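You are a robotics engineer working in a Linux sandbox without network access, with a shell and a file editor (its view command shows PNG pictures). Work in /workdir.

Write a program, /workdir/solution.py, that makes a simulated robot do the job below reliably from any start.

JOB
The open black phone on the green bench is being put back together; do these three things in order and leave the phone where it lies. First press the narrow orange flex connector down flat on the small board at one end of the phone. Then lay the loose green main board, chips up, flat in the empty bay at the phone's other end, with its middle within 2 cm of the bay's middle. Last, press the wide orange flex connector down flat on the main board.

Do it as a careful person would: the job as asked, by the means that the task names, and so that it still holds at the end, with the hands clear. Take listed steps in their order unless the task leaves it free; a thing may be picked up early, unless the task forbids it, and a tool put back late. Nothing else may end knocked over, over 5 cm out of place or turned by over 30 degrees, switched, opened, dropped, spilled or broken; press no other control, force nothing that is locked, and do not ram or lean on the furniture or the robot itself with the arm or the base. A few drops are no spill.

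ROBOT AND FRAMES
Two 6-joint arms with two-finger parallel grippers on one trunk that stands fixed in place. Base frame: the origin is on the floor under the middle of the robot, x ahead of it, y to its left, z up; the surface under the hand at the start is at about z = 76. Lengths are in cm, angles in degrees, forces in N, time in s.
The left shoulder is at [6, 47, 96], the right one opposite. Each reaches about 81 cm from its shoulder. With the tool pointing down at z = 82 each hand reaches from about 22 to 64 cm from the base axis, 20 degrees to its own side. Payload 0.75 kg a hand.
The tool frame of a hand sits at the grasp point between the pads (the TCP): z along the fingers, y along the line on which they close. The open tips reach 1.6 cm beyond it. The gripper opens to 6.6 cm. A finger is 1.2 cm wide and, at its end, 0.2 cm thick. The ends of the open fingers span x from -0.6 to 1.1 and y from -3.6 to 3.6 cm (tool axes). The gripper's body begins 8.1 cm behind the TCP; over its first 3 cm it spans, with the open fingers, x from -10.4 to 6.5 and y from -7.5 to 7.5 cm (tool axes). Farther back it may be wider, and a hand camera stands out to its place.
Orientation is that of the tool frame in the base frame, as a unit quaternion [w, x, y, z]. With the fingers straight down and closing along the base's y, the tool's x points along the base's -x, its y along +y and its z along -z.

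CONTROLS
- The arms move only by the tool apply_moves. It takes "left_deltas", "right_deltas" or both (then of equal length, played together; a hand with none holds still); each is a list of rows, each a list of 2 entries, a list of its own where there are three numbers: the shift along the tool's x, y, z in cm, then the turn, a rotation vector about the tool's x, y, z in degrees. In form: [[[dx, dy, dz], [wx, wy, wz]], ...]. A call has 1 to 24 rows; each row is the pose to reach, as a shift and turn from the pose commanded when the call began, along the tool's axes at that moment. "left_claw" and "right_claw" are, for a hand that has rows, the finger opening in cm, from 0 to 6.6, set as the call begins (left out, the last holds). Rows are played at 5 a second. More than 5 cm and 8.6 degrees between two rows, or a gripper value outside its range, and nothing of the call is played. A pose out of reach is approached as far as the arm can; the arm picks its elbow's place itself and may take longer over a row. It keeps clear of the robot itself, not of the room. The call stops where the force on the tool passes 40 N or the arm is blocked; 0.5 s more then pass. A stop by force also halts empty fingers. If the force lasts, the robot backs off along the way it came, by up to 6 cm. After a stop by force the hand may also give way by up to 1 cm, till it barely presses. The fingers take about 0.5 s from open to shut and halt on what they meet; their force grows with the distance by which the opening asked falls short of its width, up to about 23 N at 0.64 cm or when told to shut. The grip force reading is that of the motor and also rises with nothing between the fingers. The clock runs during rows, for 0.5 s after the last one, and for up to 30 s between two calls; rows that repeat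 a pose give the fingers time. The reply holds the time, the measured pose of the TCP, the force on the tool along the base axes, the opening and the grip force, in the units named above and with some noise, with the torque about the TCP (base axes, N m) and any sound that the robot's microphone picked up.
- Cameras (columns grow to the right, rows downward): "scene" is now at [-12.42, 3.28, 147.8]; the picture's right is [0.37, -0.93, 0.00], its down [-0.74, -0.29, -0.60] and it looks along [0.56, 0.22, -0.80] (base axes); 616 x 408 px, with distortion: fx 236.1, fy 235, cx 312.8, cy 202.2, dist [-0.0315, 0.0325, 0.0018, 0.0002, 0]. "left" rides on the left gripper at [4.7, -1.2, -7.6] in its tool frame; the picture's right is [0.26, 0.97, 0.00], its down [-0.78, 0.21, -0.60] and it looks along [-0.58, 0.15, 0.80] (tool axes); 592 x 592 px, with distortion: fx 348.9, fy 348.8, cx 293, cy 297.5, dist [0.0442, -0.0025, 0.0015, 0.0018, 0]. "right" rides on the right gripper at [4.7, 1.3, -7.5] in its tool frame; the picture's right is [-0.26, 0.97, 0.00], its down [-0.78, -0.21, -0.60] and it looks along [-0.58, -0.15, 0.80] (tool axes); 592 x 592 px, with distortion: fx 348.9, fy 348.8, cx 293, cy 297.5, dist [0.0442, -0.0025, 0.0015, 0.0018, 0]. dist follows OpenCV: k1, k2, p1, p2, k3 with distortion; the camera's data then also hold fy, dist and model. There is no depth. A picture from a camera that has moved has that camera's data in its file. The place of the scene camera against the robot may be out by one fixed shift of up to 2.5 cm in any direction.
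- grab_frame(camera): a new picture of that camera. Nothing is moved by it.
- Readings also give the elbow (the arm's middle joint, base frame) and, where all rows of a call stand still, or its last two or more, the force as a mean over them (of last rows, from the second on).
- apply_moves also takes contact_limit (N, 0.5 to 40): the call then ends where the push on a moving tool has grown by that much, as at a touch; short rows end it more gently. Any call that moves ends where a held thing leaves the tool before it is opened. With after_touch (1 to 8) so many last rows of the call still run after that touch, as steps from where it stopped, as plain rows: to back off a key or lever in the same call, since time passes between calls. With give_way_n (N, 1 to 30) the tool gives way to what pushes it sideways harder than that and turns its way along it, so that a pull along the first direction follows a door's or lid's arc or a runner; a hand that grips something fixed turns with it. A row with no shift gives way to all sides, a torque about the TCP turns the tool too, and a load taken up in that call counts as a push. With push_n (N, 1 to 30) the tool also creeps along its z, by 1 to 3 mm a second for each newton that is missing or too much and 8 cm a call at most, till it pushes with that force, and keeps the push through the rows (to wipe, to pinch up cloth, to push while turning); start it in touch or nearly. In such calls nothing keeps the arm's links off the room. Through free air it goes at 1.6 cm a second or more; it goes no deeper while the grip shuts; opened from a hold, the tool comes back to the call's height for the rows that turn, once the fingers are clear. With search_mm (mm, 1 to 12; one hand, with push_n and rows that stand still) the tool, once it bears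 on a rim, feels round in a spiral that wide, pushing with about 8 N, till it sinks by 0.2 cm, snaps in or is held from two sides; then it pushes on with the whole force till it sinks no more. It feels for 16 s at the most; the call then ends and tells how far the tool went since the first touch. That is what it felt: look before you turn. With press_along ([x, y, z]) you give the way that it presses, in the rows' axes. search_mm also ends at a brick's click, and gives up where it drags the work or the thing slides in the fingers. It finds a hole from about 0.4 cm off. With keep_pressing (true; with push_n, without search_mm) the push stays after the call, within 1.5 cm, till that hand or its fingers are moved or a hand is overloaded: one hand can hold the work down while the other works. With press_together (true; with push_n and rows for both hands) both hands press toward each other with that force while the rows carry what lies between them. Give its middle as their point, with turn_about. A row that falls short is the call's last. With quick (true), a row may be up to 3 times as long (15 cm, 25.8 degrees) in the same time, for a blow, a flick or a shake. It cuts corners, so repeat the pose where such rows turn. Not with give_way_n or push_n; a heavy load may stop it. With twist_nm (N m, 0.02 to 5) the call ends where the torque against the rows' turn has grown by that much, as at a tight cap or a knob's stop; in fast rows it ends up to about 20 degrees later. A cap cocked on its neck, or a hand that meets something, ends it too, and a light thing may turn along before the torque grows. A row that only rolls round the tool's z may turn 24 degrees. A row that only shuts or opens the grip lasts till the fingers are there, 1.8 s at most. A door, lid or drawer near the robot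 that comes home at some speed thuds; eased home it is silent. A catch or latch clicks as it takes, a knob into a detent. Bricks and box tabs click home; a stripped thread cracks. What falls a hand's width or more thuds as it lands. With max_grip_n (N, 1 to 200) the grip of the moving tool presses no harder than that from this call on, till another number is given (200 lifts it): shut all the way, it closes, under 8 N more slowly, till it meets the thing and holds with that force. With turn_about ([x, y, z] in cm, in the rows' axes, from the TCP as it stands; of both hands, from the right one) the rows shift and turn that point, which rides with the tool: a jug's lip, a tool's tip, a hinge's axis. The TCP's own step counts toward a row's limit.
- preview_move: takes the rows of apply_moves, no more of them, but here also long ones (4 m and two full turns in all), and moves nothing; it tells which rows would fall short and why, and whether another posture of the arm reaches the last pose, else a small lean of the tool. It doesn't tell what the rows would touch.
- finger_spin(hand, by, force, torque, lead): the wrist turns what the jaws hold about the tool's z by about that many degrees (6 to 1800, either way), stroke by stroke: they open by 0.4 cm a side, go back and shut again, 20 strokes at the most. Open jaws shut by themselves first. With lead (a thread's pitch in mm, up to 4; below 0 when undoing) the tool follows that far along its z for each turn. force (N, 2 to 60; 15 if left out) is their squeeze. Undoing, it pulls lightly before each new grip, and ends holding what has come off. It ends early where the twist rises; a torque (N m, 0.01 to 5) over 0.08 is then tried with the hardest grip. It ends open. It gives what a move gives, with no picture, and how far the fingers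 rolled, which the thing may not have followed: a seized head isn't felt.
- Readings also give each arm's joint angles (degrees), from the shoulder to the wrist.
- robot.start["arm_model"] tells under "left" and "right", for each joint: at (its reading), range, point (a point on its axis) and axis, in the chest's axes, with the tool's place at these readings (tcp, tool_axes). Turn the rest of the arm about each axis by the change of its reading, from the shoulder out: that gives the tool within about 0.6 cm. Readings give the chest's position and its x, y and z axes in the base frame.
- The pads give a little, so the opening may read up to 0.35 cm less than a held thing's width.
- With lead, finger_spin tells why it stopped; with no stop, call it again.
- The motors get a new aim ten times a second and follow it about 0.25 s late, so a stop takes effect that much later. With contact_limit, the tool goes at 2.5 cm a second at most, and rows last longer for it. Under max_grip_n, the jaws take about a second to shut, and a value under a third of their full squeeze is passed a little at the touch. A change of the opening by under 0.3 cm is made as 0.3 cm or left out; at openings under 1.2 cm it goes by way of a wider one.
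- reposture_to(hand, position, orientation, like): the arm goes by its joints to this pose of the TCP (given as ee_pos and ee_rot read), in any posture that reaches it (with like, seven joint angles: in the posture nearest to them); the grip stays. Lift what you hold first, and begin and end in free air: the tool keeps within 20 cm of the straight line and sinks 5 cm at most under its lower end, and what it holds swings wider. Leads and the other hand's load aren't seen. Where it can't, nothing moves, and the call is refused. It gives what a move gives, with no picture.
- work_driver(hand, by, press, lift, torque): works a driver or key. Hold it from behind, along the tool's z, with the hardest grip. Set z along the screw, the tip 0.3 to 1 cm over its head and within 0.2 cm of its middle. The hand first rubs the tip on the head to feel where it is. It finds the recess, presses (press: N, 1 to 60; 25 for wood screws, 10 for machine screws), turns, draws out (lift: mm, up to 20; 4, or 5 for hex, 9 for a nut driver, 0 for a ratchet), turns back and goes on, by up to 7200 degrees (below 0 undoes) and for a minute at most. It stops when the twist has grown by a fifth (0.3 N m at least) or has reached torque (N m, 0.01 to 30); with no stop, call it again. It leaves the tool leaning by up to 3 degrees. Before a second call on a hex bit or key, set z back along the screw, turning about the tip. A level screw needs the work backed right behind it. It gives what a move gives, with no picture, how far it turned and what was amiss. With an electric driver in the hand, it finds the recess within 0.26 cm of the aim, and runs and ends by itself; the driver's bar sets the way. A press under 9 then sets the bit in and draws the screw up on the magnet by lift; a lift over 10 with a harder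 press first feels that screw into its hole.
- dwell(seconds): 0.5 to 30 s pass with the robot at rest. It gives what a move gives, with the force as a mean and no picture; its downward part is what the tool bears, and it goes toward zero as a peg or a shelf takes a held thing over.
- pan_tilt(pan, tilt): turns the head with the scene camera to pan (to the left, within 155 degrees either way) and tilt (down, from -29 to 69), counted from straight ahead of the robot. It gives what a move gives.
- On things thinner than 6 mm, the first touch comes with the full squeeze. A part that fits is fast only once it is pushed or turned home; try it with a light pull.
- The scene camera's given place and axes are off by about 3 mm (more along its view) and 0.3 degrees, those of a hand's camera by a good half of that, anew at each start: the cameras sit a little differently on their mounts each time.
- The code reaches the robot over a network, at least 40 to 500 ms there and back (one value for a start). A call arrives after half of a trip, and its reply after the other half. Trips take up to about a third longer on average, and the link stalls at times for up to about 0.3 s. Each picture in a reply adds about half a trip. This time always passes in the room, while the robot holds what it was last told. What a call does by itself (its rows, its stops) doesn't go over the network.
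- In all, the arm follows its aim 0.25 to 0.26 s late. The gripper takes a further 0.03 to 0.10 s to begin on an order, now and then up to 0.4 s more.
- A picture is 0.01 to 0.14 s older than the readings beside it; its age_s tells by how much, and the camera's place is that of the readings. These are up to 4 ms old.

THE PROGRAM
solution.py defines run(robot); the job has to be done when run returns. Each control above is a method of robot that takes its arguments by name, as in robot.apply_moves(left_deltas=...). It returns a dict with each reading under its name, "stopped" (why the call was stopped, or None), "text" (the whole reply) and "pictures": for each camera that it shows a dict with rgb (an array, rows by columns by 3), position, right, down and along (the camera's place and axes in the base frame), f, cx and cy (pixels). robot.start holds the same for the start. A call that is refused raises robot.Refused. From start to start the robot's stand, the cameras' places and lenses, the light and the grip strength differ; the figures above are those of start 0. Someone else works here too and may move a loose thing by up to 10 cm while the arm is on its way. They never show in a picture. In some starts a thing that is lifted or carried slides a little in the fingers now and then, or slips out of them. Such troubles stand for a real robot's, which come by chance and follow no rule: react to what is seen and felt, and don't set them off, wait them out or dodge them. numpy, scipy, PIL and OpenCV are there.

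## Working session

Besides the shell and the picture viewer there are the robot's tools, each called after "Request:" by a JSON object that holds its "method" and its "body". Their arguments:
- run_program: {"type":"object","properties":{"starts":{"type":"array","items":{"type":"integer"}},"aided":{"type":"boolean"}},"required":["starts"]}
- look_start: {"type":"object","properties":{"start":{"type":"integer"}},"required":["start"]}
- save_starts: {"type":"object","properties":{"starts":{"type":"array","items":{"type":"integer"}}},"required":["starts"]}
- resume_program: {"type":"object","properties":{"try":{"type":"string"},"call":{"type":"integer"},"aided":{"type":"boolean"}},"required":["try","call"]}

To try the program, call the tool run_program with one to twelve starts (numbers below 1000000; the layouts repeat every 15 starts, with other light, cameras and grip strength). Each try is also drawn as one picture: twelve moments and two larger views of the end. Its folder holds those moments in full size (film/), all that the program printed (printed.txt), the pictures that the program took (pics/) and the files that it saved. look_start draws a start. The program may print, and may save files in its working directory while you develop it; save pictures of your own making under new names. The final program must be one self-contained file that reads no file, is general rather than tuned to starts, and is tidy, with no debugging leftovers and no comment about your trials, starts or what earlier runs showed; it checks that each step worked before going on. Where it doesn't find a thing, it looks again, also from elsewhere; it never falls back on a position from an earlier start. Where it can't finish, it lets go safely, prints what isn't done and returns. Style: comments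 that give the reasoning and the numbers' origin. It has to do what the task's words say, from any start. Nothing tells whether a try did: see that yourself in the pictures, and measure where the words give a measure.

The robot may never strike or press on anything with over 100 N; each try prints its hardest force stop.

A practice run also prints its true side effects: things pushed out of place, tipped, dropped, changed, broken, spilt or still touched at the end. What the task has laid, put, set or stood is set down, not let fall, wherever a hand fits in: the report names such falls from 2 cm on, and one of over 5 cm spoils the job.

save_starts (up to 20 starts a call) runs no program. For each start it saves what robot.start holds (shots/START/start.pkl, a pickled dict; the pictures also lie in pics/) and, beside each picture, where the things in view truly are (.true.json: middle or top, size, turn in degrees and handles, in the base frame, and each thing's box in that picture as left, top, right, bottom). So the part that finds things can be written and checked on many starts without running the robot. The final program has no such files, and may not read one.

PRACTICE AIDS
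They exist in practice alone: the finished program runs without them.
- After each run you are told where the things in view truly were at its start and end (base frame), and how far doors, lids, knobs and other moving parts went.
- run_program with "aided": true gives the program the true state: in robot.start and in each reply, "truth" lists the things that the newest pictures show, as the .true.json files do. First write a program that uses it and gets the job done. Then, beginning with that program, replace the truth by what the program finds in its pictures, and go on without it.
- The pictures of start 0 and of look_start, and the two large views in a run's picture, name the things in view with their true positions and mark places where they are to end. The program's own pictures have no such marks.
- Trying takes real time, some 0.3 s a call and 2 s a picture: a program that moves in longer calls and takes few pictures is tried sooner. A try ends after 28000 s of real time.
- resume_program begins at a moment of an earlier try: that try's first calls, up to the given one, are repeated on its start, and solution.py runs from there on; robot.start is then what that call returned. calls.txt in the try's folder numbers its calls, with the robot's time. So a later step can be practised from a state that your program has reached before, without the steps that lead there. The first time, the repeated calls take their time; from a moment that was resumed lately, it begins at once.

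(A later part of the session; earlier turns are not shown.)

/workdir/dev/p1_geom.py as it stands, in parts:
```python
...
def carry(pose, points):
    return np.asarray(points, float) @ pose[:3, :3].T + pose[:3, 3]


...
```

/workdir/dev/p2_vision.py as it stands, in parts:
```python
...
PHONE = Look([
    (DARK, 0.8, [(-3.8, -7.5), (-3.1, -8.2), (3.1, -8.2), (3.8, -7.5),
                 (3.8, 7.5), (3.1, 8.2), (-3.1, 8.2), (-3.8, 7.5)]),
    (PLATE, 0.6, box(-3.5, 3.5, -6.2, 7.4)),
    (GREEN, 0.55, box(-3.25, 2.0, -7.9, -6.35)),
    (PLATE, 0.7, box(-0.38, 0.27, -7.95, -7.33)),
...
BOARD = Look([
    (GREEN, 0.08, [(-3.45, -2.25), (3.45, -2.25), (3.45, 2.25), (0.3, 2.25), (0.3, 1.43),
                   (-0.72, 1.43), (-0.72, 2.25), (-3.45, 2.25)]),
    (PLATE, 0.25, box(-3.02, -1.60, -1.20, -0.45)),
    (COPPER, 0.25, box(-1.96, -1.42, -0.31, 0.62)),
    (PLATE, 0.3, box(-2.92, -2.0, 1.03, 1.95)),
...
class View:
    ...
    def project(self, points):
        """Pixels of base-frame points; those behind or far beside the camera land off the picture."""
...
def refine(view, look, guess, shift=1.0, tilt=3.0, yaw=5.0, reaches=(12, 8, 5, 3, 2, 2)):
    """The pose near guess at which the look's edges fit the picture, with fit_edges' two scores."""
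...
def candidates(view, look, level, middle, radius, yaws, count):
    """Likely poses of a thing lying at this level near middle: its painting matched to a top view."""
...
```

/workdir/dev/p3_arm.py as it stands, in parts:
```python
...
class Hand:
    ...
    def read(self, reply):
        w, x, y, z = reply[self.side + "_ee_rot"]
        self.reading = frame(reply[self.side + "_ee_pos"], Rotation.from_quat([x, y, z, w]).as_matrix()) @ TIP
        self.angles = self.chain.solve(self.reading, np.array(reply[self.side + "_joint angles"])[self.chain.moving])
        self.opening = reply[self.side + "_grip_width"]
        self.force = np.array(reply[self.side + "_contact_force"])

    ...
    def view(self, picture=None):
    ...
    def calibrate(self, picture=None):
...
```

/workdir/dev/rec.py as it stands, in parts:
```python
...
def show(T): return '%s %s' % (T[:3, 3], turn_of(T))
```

```bash
cd /workdir; ls; ls dev runs; cat dev/mk.sh; cat dev/p1_geom.py; cat dev/p2_vision.py
```

```text
dev
pics
runs
shots
solution.py
start0
tools_truth.py
v
dev:
al.py
al2.py
base.py
cal1.py
cal2.py
cal2b.py
e1.py
e2.py
e3.py
e4.py
ex.py
mk.sh
mont.py
ortho.py
p1_geom.py
p2_vision.py
p3_arm.py
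rec.py
sfm.pkl
sfm.py
sfm2.pkl
sfm3.pkl
t1.py
t2.py
t3.py

runs:
002_start6
003_start2
004_start0
005_start0
cd /workdir; cat dev/p1_geom.py dev/p2_vision.py dev/p3_arm.py dev/rec.py dev/ex.py dev/$1 > solution.py; python3 -m py_compile solution.py
import cv2
import numpy as np
from scipy.spatial.transform import Rotation

# ---------------------------------------------------------------- poses (4 x 4, cm)

UP = np.array([0.0, 0.0, 1.0])


def frame(position=(0, 0, 0), turn=(0, 0, 0)):
    """Pose from a position and a rotation vector in degrees, or a rotation matrix."""
    pose = np.eye(4)
    turn = np.asarray(turn, float)
    rotation = Rotation.from_rotvec(turn, degrees=True) if turn.ndim == 1 else Rotation.from_matrix(turn)
    pose[:3, :3], pose[:3, 3] = rotation.as_matrix(), position
    return pose


def inverse(pose):
    return np.linalg.inv(pose)


def carry(pose, points):
    return np.asarray(points, float) @ pose[:3, :3].T + pose[:3, 3]


def turn_of(pose):
    return Rotation.from_matrix(pose[:3, :3]).as_rotvec(degrees=True)


def yaw_of(pose):
    return np.degrees(np.arctan2(pose[1, 0], pose[0, 0]))


def tilt_of(pose):
    return np.degrees(np.arccos(np.clip(pose[2, 2], -1, 1)))


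def between(start, end, share):
    """The pose that lies this share of the straight way from start to end."""
    pose = start @ frame(turn=share * turn_of(inverse(start) @ end))
    pose[:3, 3] = start[:3, 3] + share * (end[:3, 3] - start[:3, 3])
    return pose


# ---------------------------------------------------------------- what the things look like

DARK, PLATE, WHITE = (55, 55, 58), (185, 185, 188), (225, 225, 225)
ORANGE, GREEN, COPPER = (235, 130, 35), (25, 80, 55), (205, 135, 85)
AROUND = (160, 175, 130)  # a mean of bench cover, tile and bay: all lighter than phone and board


def box(x0, x1, y0, y1):
    return [(x0, y0), (x1, y0), (x1, y1), (x0, y1)]


def disc(x, y, radius):
    return [(x + radius * np.cos(a), y + radius * np.sin(a)) for a in np.arange(12) * np.pi / 6]


class Look:
    """A flat thing as patches (colour, height, outline), painted in order, and their edges."""

    def __init__(self, patches, spacing, rough=0):
        self.patches = patches
        self.half = np.abs(np.concatenate([outline for _, _, outline in patches])).max(axis=0)
        self.height = np.median([height for _, height, _ in patches])
        scale = 50
        size = int(2 * scale * (self.half.max() + 1))
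        owner = np.zeros((size, size), np.uint8)
        for number, (_, _, outline) in enumerate(patches, 1):
            cv2.fillPoly(owner, [np.round(np.array(outline) * scale + size / 2).astype(np.int32)], number)
        palette = np.array([AROUND] + [colour for colour, _, _ in patches], np.float32)
        self.painting, self.scale = palette[owner], scale

        def owner_at(point):
            column, row = np.round(point * scale + size / 2).astype(int)
            return owner[row, column]

        points, tangents, steps, self.ids = [], [], [], []
        for number, (_, height, outline) in enumerate(patches, 1):
            corners = np.array(outline, float)
            for side, (a, b) in enumerate(zip(corners, np.roll(corners, -1, axis=0))):
                length = np.linalg.norm(b - a)
                tangent = (b - a) / length
                across = 0.06 * np.array([-tangent[1], tangent[0]])
                count = max(1, int(length / spacing))
                for share in (np.arange(count) + 0.5) / count:
                    point = a + share * (b - a)
                    sides = owner_at(point + across), owner_at(point - across)
                    step = palette[sides[0]] - palette[sides[1]]
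                    if number > rough and max(sides) == number and np.linalg.norm(step) > 80:
                        points.append([*point, height])
                        tangents.append([*tangent, 0])
                        steps.append(step / np.linalg.norm(step))
                        self.ids.append((number - 1, side))
        self.points, self.tangents, self.steps = map(np.array, (points, tangents, steps))


PHONE = Look([
    (DARK, 0.8, [(-3.8, -7.5), (-3.1, -8.2), (3.1, -8.2), (3.8, -7.5),
                 (3.8, 7.5), (3.1, 8.2), (-3.1, 8.2), (-3.8, 7.5)]),
    (PLATE, 0.6, box(-3.5, 3.5, -6.2, 7.4)),
    (GREEN, 0.55, box(-3.25, 2.0, -7.9, -6.35)),
    (PLATE, 0.7, box(-0.38, 0.27, -7.95, -7.33)),
    (DARK, 0.4, [(-3.07, -5.47), (-1.87, -5.47), (-1.87, -2.22), (-2.06, -2.07),
                 (-2.06, -1.25), (-1.76, -1.06), (-1.76, 2.37), (-3.07, 2.37)]),
    (DARK, 0.4, [(1.97, -5.68), (2.98, -5.68), (2.98, 2.37), (1.27, 2.37), (1.27, -1.15),
                 (2.08, -1.15), (2.08, -2.17), (1.27, -2.17), (1.27, -2.55), (1.97, -3.14)]),
    (ORANGE, 0.42, [(-1.53, -1.94), (0.66, -1.94), (0.66, -0.24), (1.69, 0.64), (1.69, 2.9), (-1.53, 2.9)]),
    (WHITE, 0.44, box(-0.48, 0.63, 0.40, 1.53)),
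    (PLATE, 0.42, box(0.08, 0.48, 1.87, 2.9)),
    (ORANGE, 0.42, box(0.36, 1.55, -5.9, -4.66)),
    (DARK, 0.38, [(-3.5, 7.4), (1.2, 7.4), (1.2, 6.0), (3.5, 6.0), (3.5, 7.7), (-3.5, 7.7)]),
    (WHITE, 0.4, box(2.05, 2.87, 6.33, 7.15)),
], spacing=0.25, rough=3)

BOARD = Look([
    (GREEN, 0.08, [(-3.45, -2.25), (3.45, -2.25), (3.45, 2.25), (0.3, 2.25), (0.3, 1.43),
                   (-0.72, 1.43), (-0.72, 2.25), (-3.45, 2.25)]),
    (PLATE, 0.25, box(-3.02, -1.60, -1.20, -0.45)),
    (COPPER, 0.25, box(-1.96, -1.42, -0.31, 0.62)),
    (PLATE, 0.3, box(-2.92, -2.0, 1.03, 1.95)),
    (DARK, 0.3, disc(-2.47, 1.51, 0.33)),
    (PLATE, 0.25, box(-1.80, -0.88, 0.82, 2.03)),
    (PLATE, 0.25, box(-1.29, 2.65, -1.20, 0.50)),
    (COPPER, 0.25, box(-1.29, 1.95, -1.05, 0.50)),
    (PLATE, 0.25, box(-0.59, 0.33, 0.61, 1.37)),
    (COPPER, 0.25, box(0.53, 1.10, 0.72, 2.04)),
    (PLATE, 0.25, box(1.26, 2.72, 0.84, 2.02)),
], spacing=0.2)


# ---------------------------------------------------------------- pictures

class View:
    """A picture with its camera; 'hidden' marks the pixels that show the robot's own fingers."""

    def __init__(self, picture):
        self.rgb = cv2.GaussianBlur(picture["rgb"].astype(np.float32), (0, 0), 0.7)
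        self.pose = frame(picture["position"], np.array([picture[k] for k in ("right", "down", "along")]).T)
        self.focal = np.array([picture["f"], picture.get("fy", picture["f"])])
        self.centre = np.array([picture["cx"], picture["cy"]])
        self.dist = picture.get("dist", np.zeros(5))
        self.hidden = np.zeros(self.rgb.shape[:2], np.uint8)

    def project(self, points):
        """Pixels of base-frame points; those behind or far beside the camera land off the picture."""
        local = carry(inverse(self.pose), points)
        x, y = np.moveaxis(np.clip(local[..., :2] / np.maximum(local[..., 2:], 1e-3), -1.6, 1.6), -1, 0)
        k1, k2, p1, p2, k3 = self.dist
        r2 = x * x + y * y
        radial = 1 + r2 * (k1 + r2 * (k2 + r2 * k3))
        bent = np.stack([x * radial + 2 * p1 * x * y + p2 * (r2 + 2 * x * x),
                         y * radial + 2 * p2 * x * y + p1 * (r2 + 2 * y * y)], axis=-1)
        return bent * self.focal + self.centre

    def colours(self, pixels):
        return cv2.remap(self.rgb, pixels.astype(np.float32), None, cv2.INTER_LINEAR,
                         borderMode=cv2.BORDER_REPLICATE)

    def shows(self, pixels):
        rows, columns = self.hidden.shape
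        inside = np.all((pixels > 3) & (pixels < (columns - 4, rows - 4)), axis=-1)
        index = np.clip(np.round(pixels), 0, (columns - 1, rows - 1)).astype(int)
        return inside & (self.hidden[index[..., 1], index[..., 0]] == 0)

    def edge_offsets(self, pixels, normals, steps, reach):
        """How far along its normal each expected colour step lies, and how steep it is there."""
        offsets = np.arange(-reach - 1, reach + 1.01, 0.5)
        line = pixels[:, None] + offsets[None, :, None] * normals[:, None]
        beside = (normals[:, ::-1] * (1.5, -1.5))[:, None]
        profile = (self.colours(line - beside) + self.colours(line) + self.colours(line + beside)) / 3
        level = np.einsum("nmc,nc->nm", profile, steps)
        slope = (level[:, 2:] - level[:, :-2]) * self.shows(line[:, 1:-1])
        offsets = offsets[1:-1]
        peaks = (slope[:, 1:-1] >= slope[:, 2:]) & (slope[:, 1:-1] > slope[:, :-2])
        # The root keeps a strong edge further off from outbidding a fair one close by.
        merit = peaks * np.sqrt(np.maximum(slope[:, 1:-1], 0)) / (1 + (offsets[1:-1] / reach) ** 2)
        best, rows = merit.argmax(axis=1) + 1, np.arange(len(pixels))
        before, top, after = slope[rows, best - 1], slope[rows, best], slope[rows, best + 1]
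        fine = 0.25 * (after - before) / np.maximum(2 * top - before - after, 1e-6)
        return offsets[best] + np.clip(fine, -0.25, 0.25), top * (merit.max(axis=1) > 0)


def fit_edges(view, place, tangents, sides, steps, spread, reaches):
    """Fit the parameters of place(parameters) -> edge points to the picture.

    spread is how far each parameter is expected to lie from zero; the search narrows through
    reaches (pixels). Returns the parameters, the share of the edge points in view that then lie
    on a fitting edge, and their number.
    """
    spread = np.append(spread, 0.5)  # one more: blur and glare widen what is light by a part of a pixel
    values = np.zeros(len(spread))
    lighter = np.clip(steps.sum(axis=1), -1, 1)
    for reach in reaches:
        points = place(values[:-1])
        pixels = view.project(points)
        normals = view.project(points + 0.01 * sides) - pixels
        along = view.project(points + 0.01 * tangents) - pixels
        along /= np.linalg.norm(along, axis=1, keepdims=True) + 1e-9
        normals -= along * np.sum(normals * along, axis=1, keepdims=True)
        normals /= np.linalg.norm(normals, axis=1, keepdims=True) + 1e-9
        seen = view.shows(pixels)
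        offsets, slopes = view.edge_offsets(pixels, normals, steps, reach)
        trust = seen * np.clip((slopes - 4) / 8, 0, 1)  # grain alone gives slopes up to 4 levels a pixel
        moved = [view.project(place(values[:-1] + nudge)) - pixels for nudge in 1e-3 * np.eye(len(values) - 1)]
        jacobian = np.column_stack([np.sum(m * normals, axis=1) / 1e-3 for m in moved] + [-lighter])
        offsets = offsets + values[-1] * lighter
        change = np.zeros(len(values))
        for width in (reach / 2, reach / 3, reach / 4, reach / 4):
            weights = trust / (1 + ((offsets - jacobian @ change) / width) ** 2) ** 2
            normal = jacobian.T @ (weights[:, None] * jacobian) + np.diag(spread ** -2.0)
            change = np.linalg.solve(normal, jacobian.T @ (weights * offsets) - values / spread ** 2)
        values += change
    misses = offsets - jacobian @ change
    good = (trust > 0.3) & (np.abs(misses) < 0.8)
    fit_edges.last = dict(pixels=pixels, normals=normals, misses=misses, good=good, seen=seen, trust=trust, cov=np.linalg.inv(normal), bias=values[-1], points=points)
    return values[:-1], good.sum() / max(seen.sum(), 1), int(good.sum())


def refine(view, look, guess, shift=1.0, tilt=3.0, yaw=5.0, reaches=(12, 8, 5, 3, 2, 2)):
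    """The pose near guess at which the look's edges fit the picture, with fit_edges' two scores."""
    def place(values):
        return carry(guess @ frame(values[:3], values[3:]), look.points)

    tangents = look.tangents @ guess[:3, :3].T
    sides = np.cross(guess[:3, 2], tangents)
    values, share, count = fit_edges(view, place, tangents, sides, look.steps,
                                     [shift] * 3 + [tilt, tilt, yaw], reaches)
    return guess @ frame(values[:3], values[3:]), share, count


def candidates(view, look, level, middle, radius, yaws, count):
    """Likely poses of a thing lying at this level near middle: its painting matched to a top view."""
    scale = 24 / look.half.max()  # pixels a cm: the thing is then about 48 pixels long
    side = 2 * int(scale * (np.linalg.norm(look.half) + 0.4)) + 1
    reach = int(radius * scale) + side // 2
    steps = (np.arange(3 * (2 * reach + 1)) - 3 * reach - 1) / (3 * scale)
    x, y = np.meshgrid(middle[0] + steps, middle[1] + steps)
    pixels = view.project(np.dstack([x, y, np.full_like(x, level + look.height)]))
    top = np.where(view.shows(pixels)[..., None], view.colours(pixels), np.float32(AROUND))
    top = cv2.GaussianBlur(cv2.resize(top, (2 * reach + 1,) * 2, interpolation=cv2.INTER_AREA), (0, 0), 0.7)
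    painting = cv2.GaussianBlur(look.painting, (0, 0), 0.8 * look.scale / scale)
    grid = np.dstack(np.meshgrid(*[(np.arange(side) - side // 2) / scale] * 2))
    scores = []
    for yaw in yaws:
        own = grid @ frame(turn=(0, 0, yaw))[:2, :2]
        template = cv2.remap(painting, np.float32(own * look.scale + len(painting) / 2), None, cv2.INTER_LINEAR,
                             borderMode=cv2.BORDER_REPLICATE)
        mask = np.all(np.abs(own) < look.half + 0.3, axis=2).astype(np.uint8)
        scores.append(cv2.matchTemplate(top, template, cv2.TM_CCOEFF_NORMED, mask=mask))
    scores = np.nan_to_num(np.array(scores), posinf=0, neginf=0)
    scores[scores > 1] = 0  # blank parts of the top view divide by nearly nothing
    rows, columns = np.indices(scores.shape[1:])
    for _ in range(count):
        turn, row, column = np.unravel_index(scores.argmax(), scores.shape)
        offset = (np.array([column, row]) - reach + side // 2) / scale
        yield frame((*(middle[:2] + offset), level), (0, 0, yaws[turn]))
        alike = np.abs((yaws - yaws[turn] + 180) % 360 - 180) < 25
        scores[alike[:, None, None] & (np.hypot(rows - row, columns - column) < 1.5 * scale)] = -1


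def is_good(share, count):
    return share > 0.55 and count > 60


def find(view, look, level, middle, radius, yaws=None, tilt=3.0):
    """The pose of a thing lying about level near middle, or None."""
    if yaws is None:
        yaws = np.arange(0, 360, 7.5)
    fits = []
    for guess in candidates(view, look, level, middle, radius, yaws, 6):
        pose, share, count = refine(view, look, guess, tilt=tilt, reaches=(10, 8, 6, 5, 4, 3, 2, 2))
        if is_good(share, count):
            fits.append((share, pose))
            if share > 0.75:
                break
    return max(fits, key=lambda fit: fit[0])[1] if fits else None


def track(view, look, guess, tilt=1.0):
    """The pose of a thing that was last seen at guess, or None."""
    pose, share, count = refine(view, look, guess, tilt=tilt)
    if share > 0.7 and is_good(share, count):
        return pose
    return find(view, look, guess[2, 3], guess[:2, 3], 2.5, yaw_of(guess) + np.arange(-15, 16, 5), tilt)
```

```bash
cd /workdir; cat dev/p3_arm.py; cat dev/rec.py; cat dev/ex.py; cat dev/e3.py; cat dev/e4.py; cat dev/mont.py
```

```text
# ---------------------------------------------------------------- arm and hand

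TIP = frame((0.31, 0, 1.6), np.diag([-1.0, 1.0, -1.0]))
OPEN = 6.6

FINGER_EDGES = [((-0.47, 0, 0), (0.47, 0, 0), (0, 1, 0)),
                ((0.47, 0, 0), (1.39, 0.25, 2.6), (0, 1, 0)),
                ((-0.47, 0.35, 0), (-1.01, 1.42, 2.6), (1, 0, 0))]


class Chain:
    """An arm's joints, from the robot's own arm model."""

    def __init__(self, start, side):
        model = start["arm_model"][side]
        chest = frame(start["chest position"], np.array(start["chest axes"]).T)
        self.moving = [i for i, (low, high) in enumerate(model["range"]) if high > low]
        self.zero = np.array(model["at"])[self.moving]
        self.points = carry(chest, model["point"])[self.moving]
        self.axes = np.array(model["axis"])[self.moving] @ chest[:3, :3].T
        self.tip = chest @ frame(model["tcp"], np.array(model["tool_axes"]).T) @ TIP

    def forward(self, angles):
        """The tip's pose, and how it shifts (cm) and turns (degrees) for a degree of each joint."""
        pose, axes, points = np.eye(4), [], []
        for axis, point, angle in zip(self.axes, self.points, angles - self.zero):
            axes.append(pose[:3, :3] @ axis)
            points.append(carry(pose, point))
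            pose = pose @ frame(point, axis * angle) @ frame(-point)
        pose = pose @ self.tip
        return pose, np.vstack([np.radians(np.cross(axes, pose[:3, 3] - points).T), np.transpose(axes)])

    def solve(self, goal, angles):
        angles = np.array(angles, float)
        for _ in range(20):
            pose, jacobian = self.forward(angles)
            miss = np.append(goal[:3, 3] - pose[:3, 3], turn_of(goal @ inverse(pose)))
            if np.abs(miss).max() < 2e-3:
                break
            step = np.linalg.solve(jacobian.T @ jacobian + 1e-5 * np.eye(6), jacobian.T @ miss)
            angles += step / max(1, np.abs(step).max() / 15)
        return angles


class Hand:
    def __init__(self, robot, side):
        self.robot, self.side = robot, side
        self.chain = Chain(robot.start, side)
        self.skew = np.eye(4)
        self.read(robot.start)
        self.sent = self.reading
        self.lead = np.array([[-0.2, -1.2, -0.2, -0.2, -0.3, -0.3], [0.2, 0.3, 0.8, 0.2, 0.2, 0.3]])
        self.mount = inverse(self.reading) @ View(robot.start["pictures"][side]).pose
        self.mount_error = np.zeros(3)

    @property
    def tip(self):
        return self.reading @ self.skew

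    def read(self, reply):
        w, x, y, z = reply[self.side + "_ee_rot"]
        self.reading = frame(reply[self.side + "_ee_pos"], Rotation.from_quat([x, y, z, w]).as_matrix()) @ TIP
        self.angles = self.chain.solve(self.reading, np.array(reply[self.side + "_joint angles"])[self.chain.moving])
        self.opening = reply[self.side + "_grip_width"]
        self.force = np.array(reply[self.side + "_contact_force"])

    def send(self, poses, opening=None, **options):
        back = inverse(self.sent @ inverse(TIP))
        rows = [back @ pose @ inverse(TIP) for pose in poses]
        options[self.side + "_deltas"] = [[row[:3, 3].tolist(), turn_of(row).tolist()] for row in rows]
        if opening is not None:
            options[self.side + "_claw"] = float(opening)
        reply = self.robot.apply_moves(**options)
        self.read(reply)
        self.sent = self.reading if reply["stopped"] else poses[-1]
        return reply

    def move(self, *goals, step=2.5, opening=None):
        path, last = [self.angles], self.tip
        for goal in goals:
            length = np.linalg.norm(goal[:3, 3] - last[:3, 3])
            count = int(max(length / step, np.linalg.norm(turn_of(goal @ inverse(last))) / (2 * step))) + 1
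            for share in np.arange(1, count + 1) / count:
                path.append(self.chain.solve(between(last, goal, share) @ inverse(self.skew), path[-1]))
            last = goal
        lead = np.clip(self.chain.solve(self.sent, self.angles) - self.angles, -4, 4)
        poses, still, run = [], path[0], np.zeros(6)
        for before, after in zip(path, path[1:]):
            travel = after - still
            moves = np.abs(travel) > 0.05
            new = np.where(moves, np.where(travel > 0, self.lead[1], self.lead[0]), lead)
            run = np.where(moves & (travel * run < 0), 0, run) + moves * travel
            if np.abs(new - lead).max() > 0.5:
                poses.append(self.chain.forward(before + new)[0])
            lead, still = new, np.where(moves, after, still)
            poses.append(self.chain.forward(after + lead)[0])
        poses.append(poses[-1])
        for first in range(0, len(poses), 24):
            reply = self.send(poses[first:first + 24], opening)
            if reply["stopped"]:
                return False
        found = self.chain.solve(self.sent, self.angles) - self.angles
        for joint in np.flatnonzero(np.abs(run) > 0.7):
            way = int(run[joint] > 0)
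            self.lead[way, joint] += 0.6 * (found[joint] - self.lead[way, joint])
        return True

    def view(self, picture=None):
        view = View(picture or self.robot.grab_frame(camera=self.side)["pictures"][self.side])
        view.tip = view.pose @ inverse(self.mount) @ self.skew
        view.pose = view.tip @ frame(-self.mount_error) @ self.mount
        for sign in (-1, 1):
            outline = np.array([(-0.6, -0.1, -0.1), (0.6, -0.1, -0.1), (2.6, -0.1, 5), (2.6, 5, 5), (-1.7, 2.6, 5),
                                (-1.7, -0.1, 5), (-0.6, 0.45, -0.1)])
            pixels = view.project(carry(view.tip, (outline + (0, self.opening / 2, 0)) * (1, sign, 1)))
            cv2.fillConvexPoly(view.hidden, cv2.convexHull(pixels.astype(np.int32)), 1)
        return view

    def level(self, view, flat):
        """Take a thing that lies flat as a spirit level; returns its pose in the corrected frame."""
        eye = view.pose[:3, 3]
        righting = frame(eye, np.degrees(np.cross(flat[:3, 2], UP))) @ frame(-eye)
        self.skew = self.skew @ inverse(view.tip) @ righting @ view.tip
        view.tip, view.pose = righting @ view.tip, righting @ view.pose
        return righting @ flat

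    def calibrate(self, picture=None):
        view = View(picture or self.robot.grab_frame(camera=self.side)["pictures"][self.side])
        view.pose = self.mount
        shares = (np.arange(14)[:, None] + 1) / 15
        points, tangents, sides = [], [], []
        for mirror in (np.array([1, -1, 1]), np.array([1, 1, 1])):
            for start, end, inward in map(np.array, FINGER_EDGES):
                points.extend((start + shares * (end - start) + (0, self.opening / 2, 0)) * mirror)
                tangents.extend([(end - start) * mirror] * len(shares))
                sides.extend([inward * mirror] * len(shares))
        points, tangents, sides = map(np.array, (points, tangents, sides))
        darker = np.full(points.shape, -3 ** -0.5)
        rgb, view.rgb = view.rgb, np.minimum(view.rgb.max(axis=2, keepdims=True), 90).repeat(3, axis=2)
        rough, _, _ = fit_edges(view, lambda shift: points + shift, tangents, sides, darker, [0.3] * 3,
                                (20, 16, 12, 12, 8, 8))
        view.rgb = rgb
        fine, share, _ = fit_edges(view, lambda shift: points + rough + shift, tangents, sides, darker, [0.3] * 3,
                                   (5, 4, 3, 2, 2))
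        self.mount_error = rough + fine
        return share


import pickle, time
np.set_printoptions(precision=2, suppress=True, linewidth=200)
class Recorder:
    def __init__(s, robot):
        s.robot = robot; s.start = robot.start; s.Refused = robot.Refused; s.log = [('start', {}, robot.start)]; s.n = 0; s.last = robot.start
    def __getattr__(s, name):
        def call(**kw):
            r = getattr(s.robot, name)(**kw); s.n += 1; s.last = r
            s.log.append((name, kw, r))
            if r.get('stopped'): print('  [%d] STOPPED' % s.n, r['stopped'])
            for l in r['text'].split('\n'):
                if 'sound' in l or 'hear' in l or 'micro' in l: print('  [%d]' % s.n, l)
            return r
        return call
    def dump(s): pickle.dump(s.log, open('log.pkl', 'wb'))
    def truth(s):
        out = []
        for t in s.last.get('truth', []):
            n = t['name']
            if 'flex' in n: out.append('%s %.0f' % (n[:6], t['now']))
            elif n in ('main board', 'open black phone', 'ceramic soldering tile'): out.append('%s %s y%.0f t%.0f' % (n.split()[-1], t['centre'], t['yaw'], t['tilt']))
        return '; '.join(out)
def thing(r, name):
    for t in r['truth']:
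        if t['name'] == name: return t
def show(T): return '%s %s' % (T[:3, 3], turn_of(T))
def see(hand, look, obj):
    v = hand.view(); o = track(v, look, obj)
    if o is None: print('   LOST'); return v, obj
    return v, hand.level(v, o)
def servo(rb, hand, look, obj, goal, tol=0.1, tries=4, step=2.5, opening=None):
    for i in range(tries):
        hand.move(obj @ goal, step=step, opening=opening)
        v, obj = see(hand, look, obj); L = fit_edges.last
        err = inverse(obj @ goal) @ v.tip
        print(' ', rb.n, 'err', show(err), 'fit %d/%d' % (L['good'].sum(), L['seen'].sum()), 'obj', obj[:3, 3], '%.1f' % yaw_of(obj), 'Fz', hand.force[2])
        if np.abs(err[:3, 3]).max() < tol: break
    return obj
def push(hand, depth, rows=3, opening=None):
    pose, J = hand.chain.forward(hand.angles)
    q = hand.chain.solve(hand.sent, hand.angles)
    dq = -J[2] / (J[2] @ J[2]) * depth
    hand.send([hand.chain.forward(q + dq * k / rows)[0] for k in range(1, rows + 1)] + [hand.chain.forward(q + dq)[0]] * 2, opening)
def servo(rb, hand, look, obj, goal, tol=0.1, tries=4, step=2.5):
    for i in range(tries):
        hand.move(obj @ goal, step=step)
        v = hand.view(); obj, s, n = refine(v, look, obj)
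        err = inverse(obj @ goal) @ v.tip
        print(' ', rb.n, 'err', show(err), 'fit %.2f %d' % (s, n), 'obj', show(obj), 'F', hand.force)
        if np.abs(err[:3, 3]).max() < tol: break
    return obj
def push(hand, depth, rows=3):
    pose, J = hand.chain.forward(hand.angles)
    q = hand.chain.solve(hand.sent, hand.angles)
    dq = -J[2] / (J[2] @ J[2]) * depth
    hand.send([hand.chain.forward(q + dq * k / rows)[0] for k in range(1, rows + 1)] + [hand.chain.forward(q + dq)[0]] * 2)
def run(robot):
    rb = Recorder(robot)
    X = thing(robot.start, 'open black phone')['centre'][0]
    try:
        L, R = Hand(rb, 'left'), Hand(rb, 'right')
        for h in (L, R): print(h.calibrate(robot.start['pictures'][h.side]), h.mount_error)
        phone = frame((X, -2, 76))
        R.move(phone @ frame((0, -3, 10)))
        v = R.view(); phone, s, n = refine(v, PHONE, phone, reaches=(30, 20, 12, 8, 5, 3, 2, 2)); print(show(phone), s, n)
        R.move(phone @ frame((1, -6.75, 6)), opening=0)
        phone = servo(rb, R, PHONE, phone, frame((1, -6.75, 3)), 0.2)
        phone = servo(rb, R, PHONE, phone, frame((1, -6.75, 1.5)), 0.08)
        print(R.lead)
        phone = servo(rb, R, PHONE, phone, frame((1, -6.75, 1.1)), 1, step=0.3)
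        for k in range(10):
            if k < 2: R.send([frame((0, 0, -0.25)) @ R.sent] * 3)
            else: push(R, 0.3 if k < 6 else 0.6)
            v = R.view(); phone, s, n = refine(v, PHONE, phone)
            print(rb.n, 'tip', show(inverse(phone) @ v.tip), 'fit %.2f' % s, 'read', R.tip[:3, 3], 'F', R.force, rb.truth())
        phone = servo(rb, R, PHONE, phone, frame((1, -6.75, 3)), 5)
        print(rb.truth())
        R.move(phone @ frame((1, -6.75, 5)), opening=OPEN); R.view()
        print(rb.truth())
    finally:
        rb.dump()
def run(robot):
    rb = Recorder(robot)
    X = thing(robot.start, 'open black phone')['centre'][0]
    try:
        L, R = Hand(rb, 'left'), Hand(rb, 'right')
        for h in (L, R): print(h.calibrate(robot.start['pictures'][h.side]), h.mount_error)
        R.move(frame((X, -25, 95)))
        L.move(frame((X, 8, 92), (0, 20, 0)))
        v = L.view(); t = time.process_time()
        phone = find(v, PHONE, 76, np.array([X, 0]), 20); print(show(phone), time.process_time() - t)
        phone = L.level(v, phone); print(show(phone), show(L.skew))
        board = find(v, BOARD, 77.2, np.array([X, 10]), 20); print(show(board), time.process_time() - t)
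        G = -2.2
        board = servo(rb, L, BOARD, board, frame((G, 0, 4)), 0.3, opening=5.6)
        board = servo(rb, L, BOARD, board, frame((G, 0, 1.0)), 0.1)
        board = servo(rb, L, BOARD, board, frame((G, 0, 0.3)), 1, step=0.4)
        for k in range(4):
            if k < 2: L.send([frame((0, 0, -0.25)) @ L.sent] * 3)
            else: push(L, 0.3)
            v, board = see(L, BOARD, board)
            print(rb.n, 'tip', show(inverse(board) @ v.tip), 'read', L.tip[:3, 3], 'F', L.force, rb.truth())
        L.send([L.sent] * 5, 0)
        v, board = see(L, BOARD, board)
        print(rb.n, 'tip', show(inverse(board) @ v.tip), 'w', L.opening, rb.last['left_gripper_force'], rb.truth())
        held = inverse(v.tip) @ board
        for dz in (0.5, 1.5):
            L.move(frame((0, 0, dz)) @ L.tip, step=0.5)
            v = L.view(); b, s, n = refine(v, BOARD, v.tip @ held); held = inverse(v.tip) @ b
            print(rb.n, 'held', show(held), s, n, 'w', L.opening, rb.truth())
        L.move(phone @ frame((0, 6.6, 2.5)) @ inverse(held))
        v, phone = see(L, PHONE, phone)
        b, s, n = refine(v, BOARD, v.tip @ held); held = inverse(v.tip) @ b
        print(rb.n, 'held', show(held), s, n, 'w', L.opening, rb.truth())
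    finally:
        rb.dump()
import sys,cv2,numpy as np,glob
def mont(ims,cols,out,scale=1):
    h=max(i.shape[0] for i in ims);w=max(i.shape[1] for i in ims)
    ims=[cv2.copyMakeBorder(i,0,h-i.shape[0],0,w-i.shape[1],cv2.BORDER_CONSTANT) for i in ims]
    while len(ims)%cols: ims.append(np.zeros_like(ims[0]))
    m=np.vstack([np.hstack(ims[i:i+cols]) for i in range(0,len(ims),cols)])
    if scale!=1: m=cv2.resize(m,None,fx=scale,fy=scale,interpolation=cv2.INTER_AREA if scale<1 else cv2.INTER_CUBIC)
    cv2.imwrite(out,m)
if __name__=='__main__':
    ims=[]
    for f in sys.argv[4:]:
        i=cv2.imread(f); cv2.putText(i,f.split('/')[-1],(5,i.shape[0]-8),0,0.6,(0,255,255),2); ims.append(i)
    mont(ims,int(sys.argv[2]),sys.argv[1],float(sys.argv[3]))
```

```bash
cd /workdir; ls runs/005_start0 runs/005_start0/pics; cat runs/005_start0/printed.txt | tail -20; ls shots shots/0; ls runs/002_start6/pics | head -50
```

```text
runs/005_start0:
calls.txt
film
film.png
log.pkl
pics
printed.txt
solution.py

runs/005_start0/pics:
000_left.json
000_left.png
000_right.json
000_right.png
000_scene.json
000_scene.png
003_left.json
003_left.png
1.0 [-0.1  -0.09 -0.04]
0.7619047619047619 [-0.16  0.06  0.07]
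Traceback (most recent call last):
  File "solution.py", line 490, in run
    phone = find(v, PHONE, 76, np.array([X, 0]), 20); print(show(phone), time.process_time() - t)
                                                            ~~~~^^^^^^^
  File "solution.py", line 463, in show
    def show(T): return '%s %s' % (T[:3, 3], turn_of(T))
                                   ~^^^^^^^
TypeError: 'NoneType' object is not subscriptable
shots:
0
1
10
11
12
13
14
2
3
4
5
6
7
8
9

shots/0:
pics
start.pkl
000_left.json
000_left.png
000_right.json
000_right.png
000_scene.json
000_scene.png
003_right.json
003_right.png
005_right.json
005_right.png
008_right.json
008_right.png
010_right.json
010_right.png
012_right.json
012_right.png
015_right.json
015_right.png
017_right.json
017_right.png
019_right.json
019_right.png
021_right.json
021_right.png
025_left.json
025_left.png
028_left.json
028_left.png
030_left.json
030_left.png
032_left.json
032_left.png
035_left.json
035_left.png
037_left.json
037_left.png
039_left.json
039_left.png
```

View /workdir/runs/005_start0/pics/003_left.png

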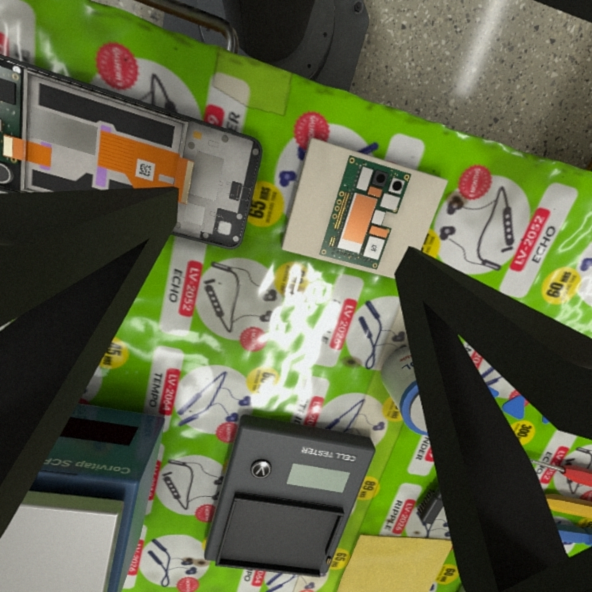

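```bash
cd /workdir; cat > dev/lib.py <<'E'
import sys,pickle,time,glob
src=''.join(open('/workdir/dev/'+f).read() for f in ('p1_geom.py','p2_vision.py','p3_arm.py','rec.py'))
exec(compile(src,'lib_src','exec'))
class Fake:
    def __init__(s,start): s.start=start
def draw(v,look,pose,im=None,col=(255,0,255),scale=1):
    if im is None: im=cv2.resize(v.rgb.astype(np.uint8)[...,::-1].copy(),None,fx=scale,fy=scale,interpolation=cv2.INTER_CUBIC)
    for p in v.project(carry(pose,look.points)):
        cv2.circle(im,tuple(np.round((p+0.5)*scale-0.5).astype(int).tolist()),0 if scale<2 else 1,col,-1)
    return im
E
cat > dev/t4.py <<'E'
exec(open('/workdir/dev/lib.py').read())
log=pickle.load(open('/workdir/runs/005_start0/log.pkl','rb'))
L=Hand(Fake(log[0][2]),'left'); print(L.calibrate(log[0][2]['pictures']['left']))
L.read(log[-1][2]); v=L.view(log[-1][2]['pictures']['left'])
im=v.rgb.astype(np.uint8)[...,::-1].copy(); im[v.hidden>0]//=2; im[v.hidden>0,2]+=100
for look,level,mid in((PHONE,76,[33,0]),(BOARD,77.2,[33,10])):
    t=time.time()
    for g in candidates(v,look,level,np.array(mid),20,np.arange(0,360,7.5),6):
        p,s,n=refine(v,look,g,reaches=(10,8,6,5,4,3,2,2)); print(show(g),show(p),s,n,time.time()-t)
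        draw(v,look,g,im)
cv2.imwrite('/workdir/v/a.png',im)
E
python3 dev/t4.py
```

```text
1.0Traceback (most recent call last):
  File "/workdir/dev/t4.py", line 4, in <module>
    L.read(log[-1][2]); v=L.view(log[-1][2]['pictures']['left'])
    ~~~~~~^^^^^^^^^^^^
  File "lib_src", line 350, in read
KeyError: 'left_ee_rot'
```

```bash
cd /workdir; sed -i 's/L.read(log\[-1\]\[2\])/L.read(log[-2][2])/' dev/t4.py; python3 dev/t4.py; python3 - <<'E'
import pickle
log=pickle.load(open('/workdir/runs/005_start0/log.pkl','rb'))
print(log[-1][2].keys(), log[-1][2]['text']); print(log[-2][2]['text'])
E
```

```text
1.0
[47.01  8.2  76.  ] [ 0.  0. 30.] [47.12  8.23 75.57] [-4.37 -0.77 29.36] 0.15172413793103448 44 0.6531956195831299
[48.38  9.22 76.  ] [ 0.  0. 30.] [47.81  9.28 76.89] [ 0.36 -1.29 29.07] 0.14482758620689656 42 0.666884183883667
[51.45 -7.17 76.  ] [  0.   0. 180.] [51.56 -6.63 76.02] [ -0.94  -0.47 179.77] 0.20512820512820512 16 0.6809468269348145
[52.82  6.49 76.  ] [ 0.  0. 90.] [52.95  6.41 76.03] [-1.93  1.74 88.34] 0.2482758620689655 72 0.6947312355041504
[51.79 16.06 76.  ] [ 0.  0. 90.] [52.2  16.26 75.62] [ 2.1   2.35 94.41] 0.10344827586206896 30 0.708512544631958
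[47.69 -2.05 76.  ] [ 0.  0. 75.] [48.16 -1.52 75.94] [ 1.13  0.78 82.47] 0.14173228346456693 18 0.7221746444702148
[31.99 14.17 77.2 ] [0. 0. 0.] [31.95 14.18 77.22] [ 0.05 -0.23 -1.89] 0.9601226993865031 313 1.6597158908843994
[37.74 12.59 77.2 ] [ -0.   -0.  -97.5] [37.94 12.83 76.12] [ -2.19   0.29 -95.07] 0.20245398773006135 66 1.6783466339111328
[31.85 -1.21 77.2 ] [ -0.  -0. -90.] [31.78 -1.24 76.76] [  2.47   1.56 -91.86] 0.19183673469387755 47 1.696629285812378
[51.11 -3.51 77.2 ] [ 0.  0. 90.] [51.42 -3.51 77.47] [ 0.14 -0.28 89.17] 0.1693548387096774 21 1.715933084487915
[50.83 -2.22 77.2 ] [  0.   0. 165.] [50.4  -2.81 77.29] [  0.37   5.5  174.4 ] 0.18518518518518517 20 1.73541259765625
[52.12 17.19 77.2 ] [ -0.  -0. -90.] [52.22 17.85 76.72] [ -4.8   11.84 -86.55] 0.2822085889570552 92 1.7549512386322021
dict_keys(['stopped', 'text', 'taken', 'truth', 'pictures']) taken
clock: 4.4
left_ee_pos: [33.75, 8.04, 93.51]
left_ee_rot: [-0.173, 0.0, 0.985, -0.002]
left_contact_force: [-17.2, 18.2, -4.3]
left_wrist_torque: [-0.14, -0.3, 0.05]
left_grip_width: 6.6
left_gripper_force: 0.1
left_joint angles: [48.4, 35.8, 0.0, 62.9, 14.9, 94.5, 47.7]
left_elbow: [20.91, 30.29, 116.78]
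right_ee_pos: [33.13, -25.07, 96.49]
right_ee_rot: [-0.001, 0.0, 1.0, 0.003]
right_contact_force: [11.7, 9.8, 1.7]
right_wrist_torque: [-0.29, 0.21, 0.03]
right_grip_width: 6.6
right_gripper_force: 0.0
right_joint angles: [38.8, 0.8, 0.0, 107.5, 0.3, 71.6, 38.6]
right_elbow: [10.99, -43.0, 125.91]
left joints allow a turn about the tool's z of: [220.0, -120.0]
chest position: [-0.02, 0.0, 96.0]
chest axes: [[1.0, 0.0, 0.0], [0.0, 1.0, 0.0], [0.0, 0.0, 1.0]]
head pan, tilt: [21.6, 53.1]
```

View /workdir/v/a.png

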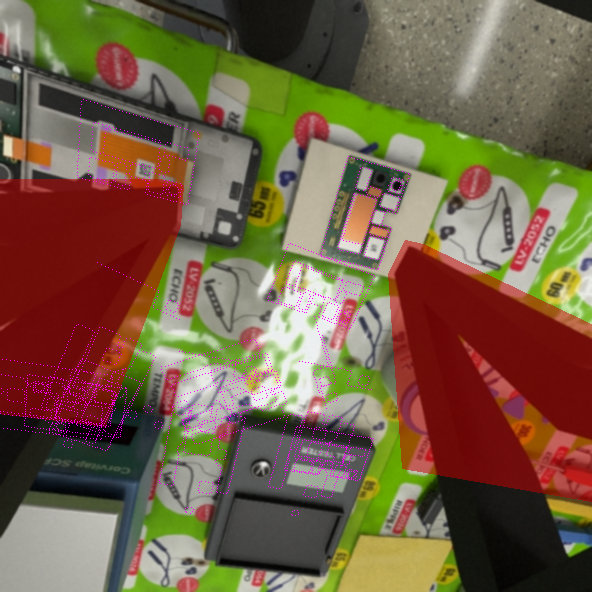

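```bash
cd /workdir; python3 - <<'E'
import pickle,json
s=pickle.load(open('shots/0/start.pkl','rb')); print(s.keys())
t=json.load(open('shots/0/pics/000_left.true.json')); print(type(t)); print([x for x in (t if isinstance(t,list) else t.get('things')) if 'phone' in x['name'] or 'board' in x['name'] or 'flex' in x['name']])
E
ls runs/002_start6 runs/003_start2 runs/004_start0; python3 dev/mont.py v/a.png 5 0.55 shots/{0,1,2,3,4}/pics/000_left.png shots/{0,1,2,3,4}/pics/000_right.png shots/{5,6,7,8,9}/pics/000_right.png
```

```text
dict_keys(['stopped', 'text', 'clock', 'left_ee_pos', 'left_ee_rot', 'left_contact_force', 'left_wrist_torque', 'left_grip_width', 'left_gripper_force', 'left_joint angles', 'left_elbow', 'right_ee_pos', 'right_ee_rot', 'right_contact_force', 'right_wrist_torque', 'right_grip_width', 'right_gripper_force', 'right_joint angles', 'right_elbow', 'chest position', 'chest axes', 'head pan, tilt', 'pictures', 'arm_model'])
<class 'dict'>
[{'name': 'narrow flex connector', 'centre': [34.0, -8.5, 76.8], 'handles': [[34.0, -8.8, 77.0]], 'moves': 'turns', 'axis': [-1.0, 0.0, 0.0], 'pivot': [33.0, -8.0, 76.6], 'now': 22.0, 'shut_open': [0.0, 100.0], 'box': [-11, 14, 6, 38]}, {'name': 'main board', 'centre': [32.0, 14.0, 77.4], 'size': [4.5, 6.9, 0.3], 'yaw': -90.0, 'tilt': 0, 'foot_top_z': [77.2, 77.5], 'box': [256, 38, 332, 149]}, {'name': 'main board bay', 'top': [33.0, 3.6, 76.3], 'size': [4.0, 6.0], 'yaw': -89.0}, {'name': 'wide flex connector', 'centre': [33.1, 1.7, 76.9], 'handles': [[33.1, 1.9, 77.0]], 'moves': 'turns', 'axis': [1.0, 0.0, 0.0], 'pivot': [33.0, 1.0, 76.6], 'now': 24.0, 'shut_open': [0.0, 100.0], 'box': [130, 37, 144, 84]}, {'name': 'charging board', 'centre': [32.4, -9.1, 76.5], 'size': [1.6, 5.2, 0.3], 'yaw': -90.0, 'tilt': 0, 'foot_top_z':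 [76.4, 76.7], 'box': [-12, -7, 2, 41]}, {'name': 'open black phone', 'centre': [33.0, -2.0, 76.4], 'size': [16.4, 7.6, 0.9], 'yaw': -90.0, 'tilt': 0, 'foot_top_z': [76.0, 76.9], 'box': [-12, -7, 204, 127]}]
runs/002_start6:
calls.txt
film
film.png
log.pkl
pics
printed.txt
solution.py

runs/003_start2:
calls.txt
film
film.png
log.pkl
pics
printed.txt
solution.py

runs/004_start0:
calls.txt
film
film.png
log.pkl
pics
printed.txt
solution.py
```

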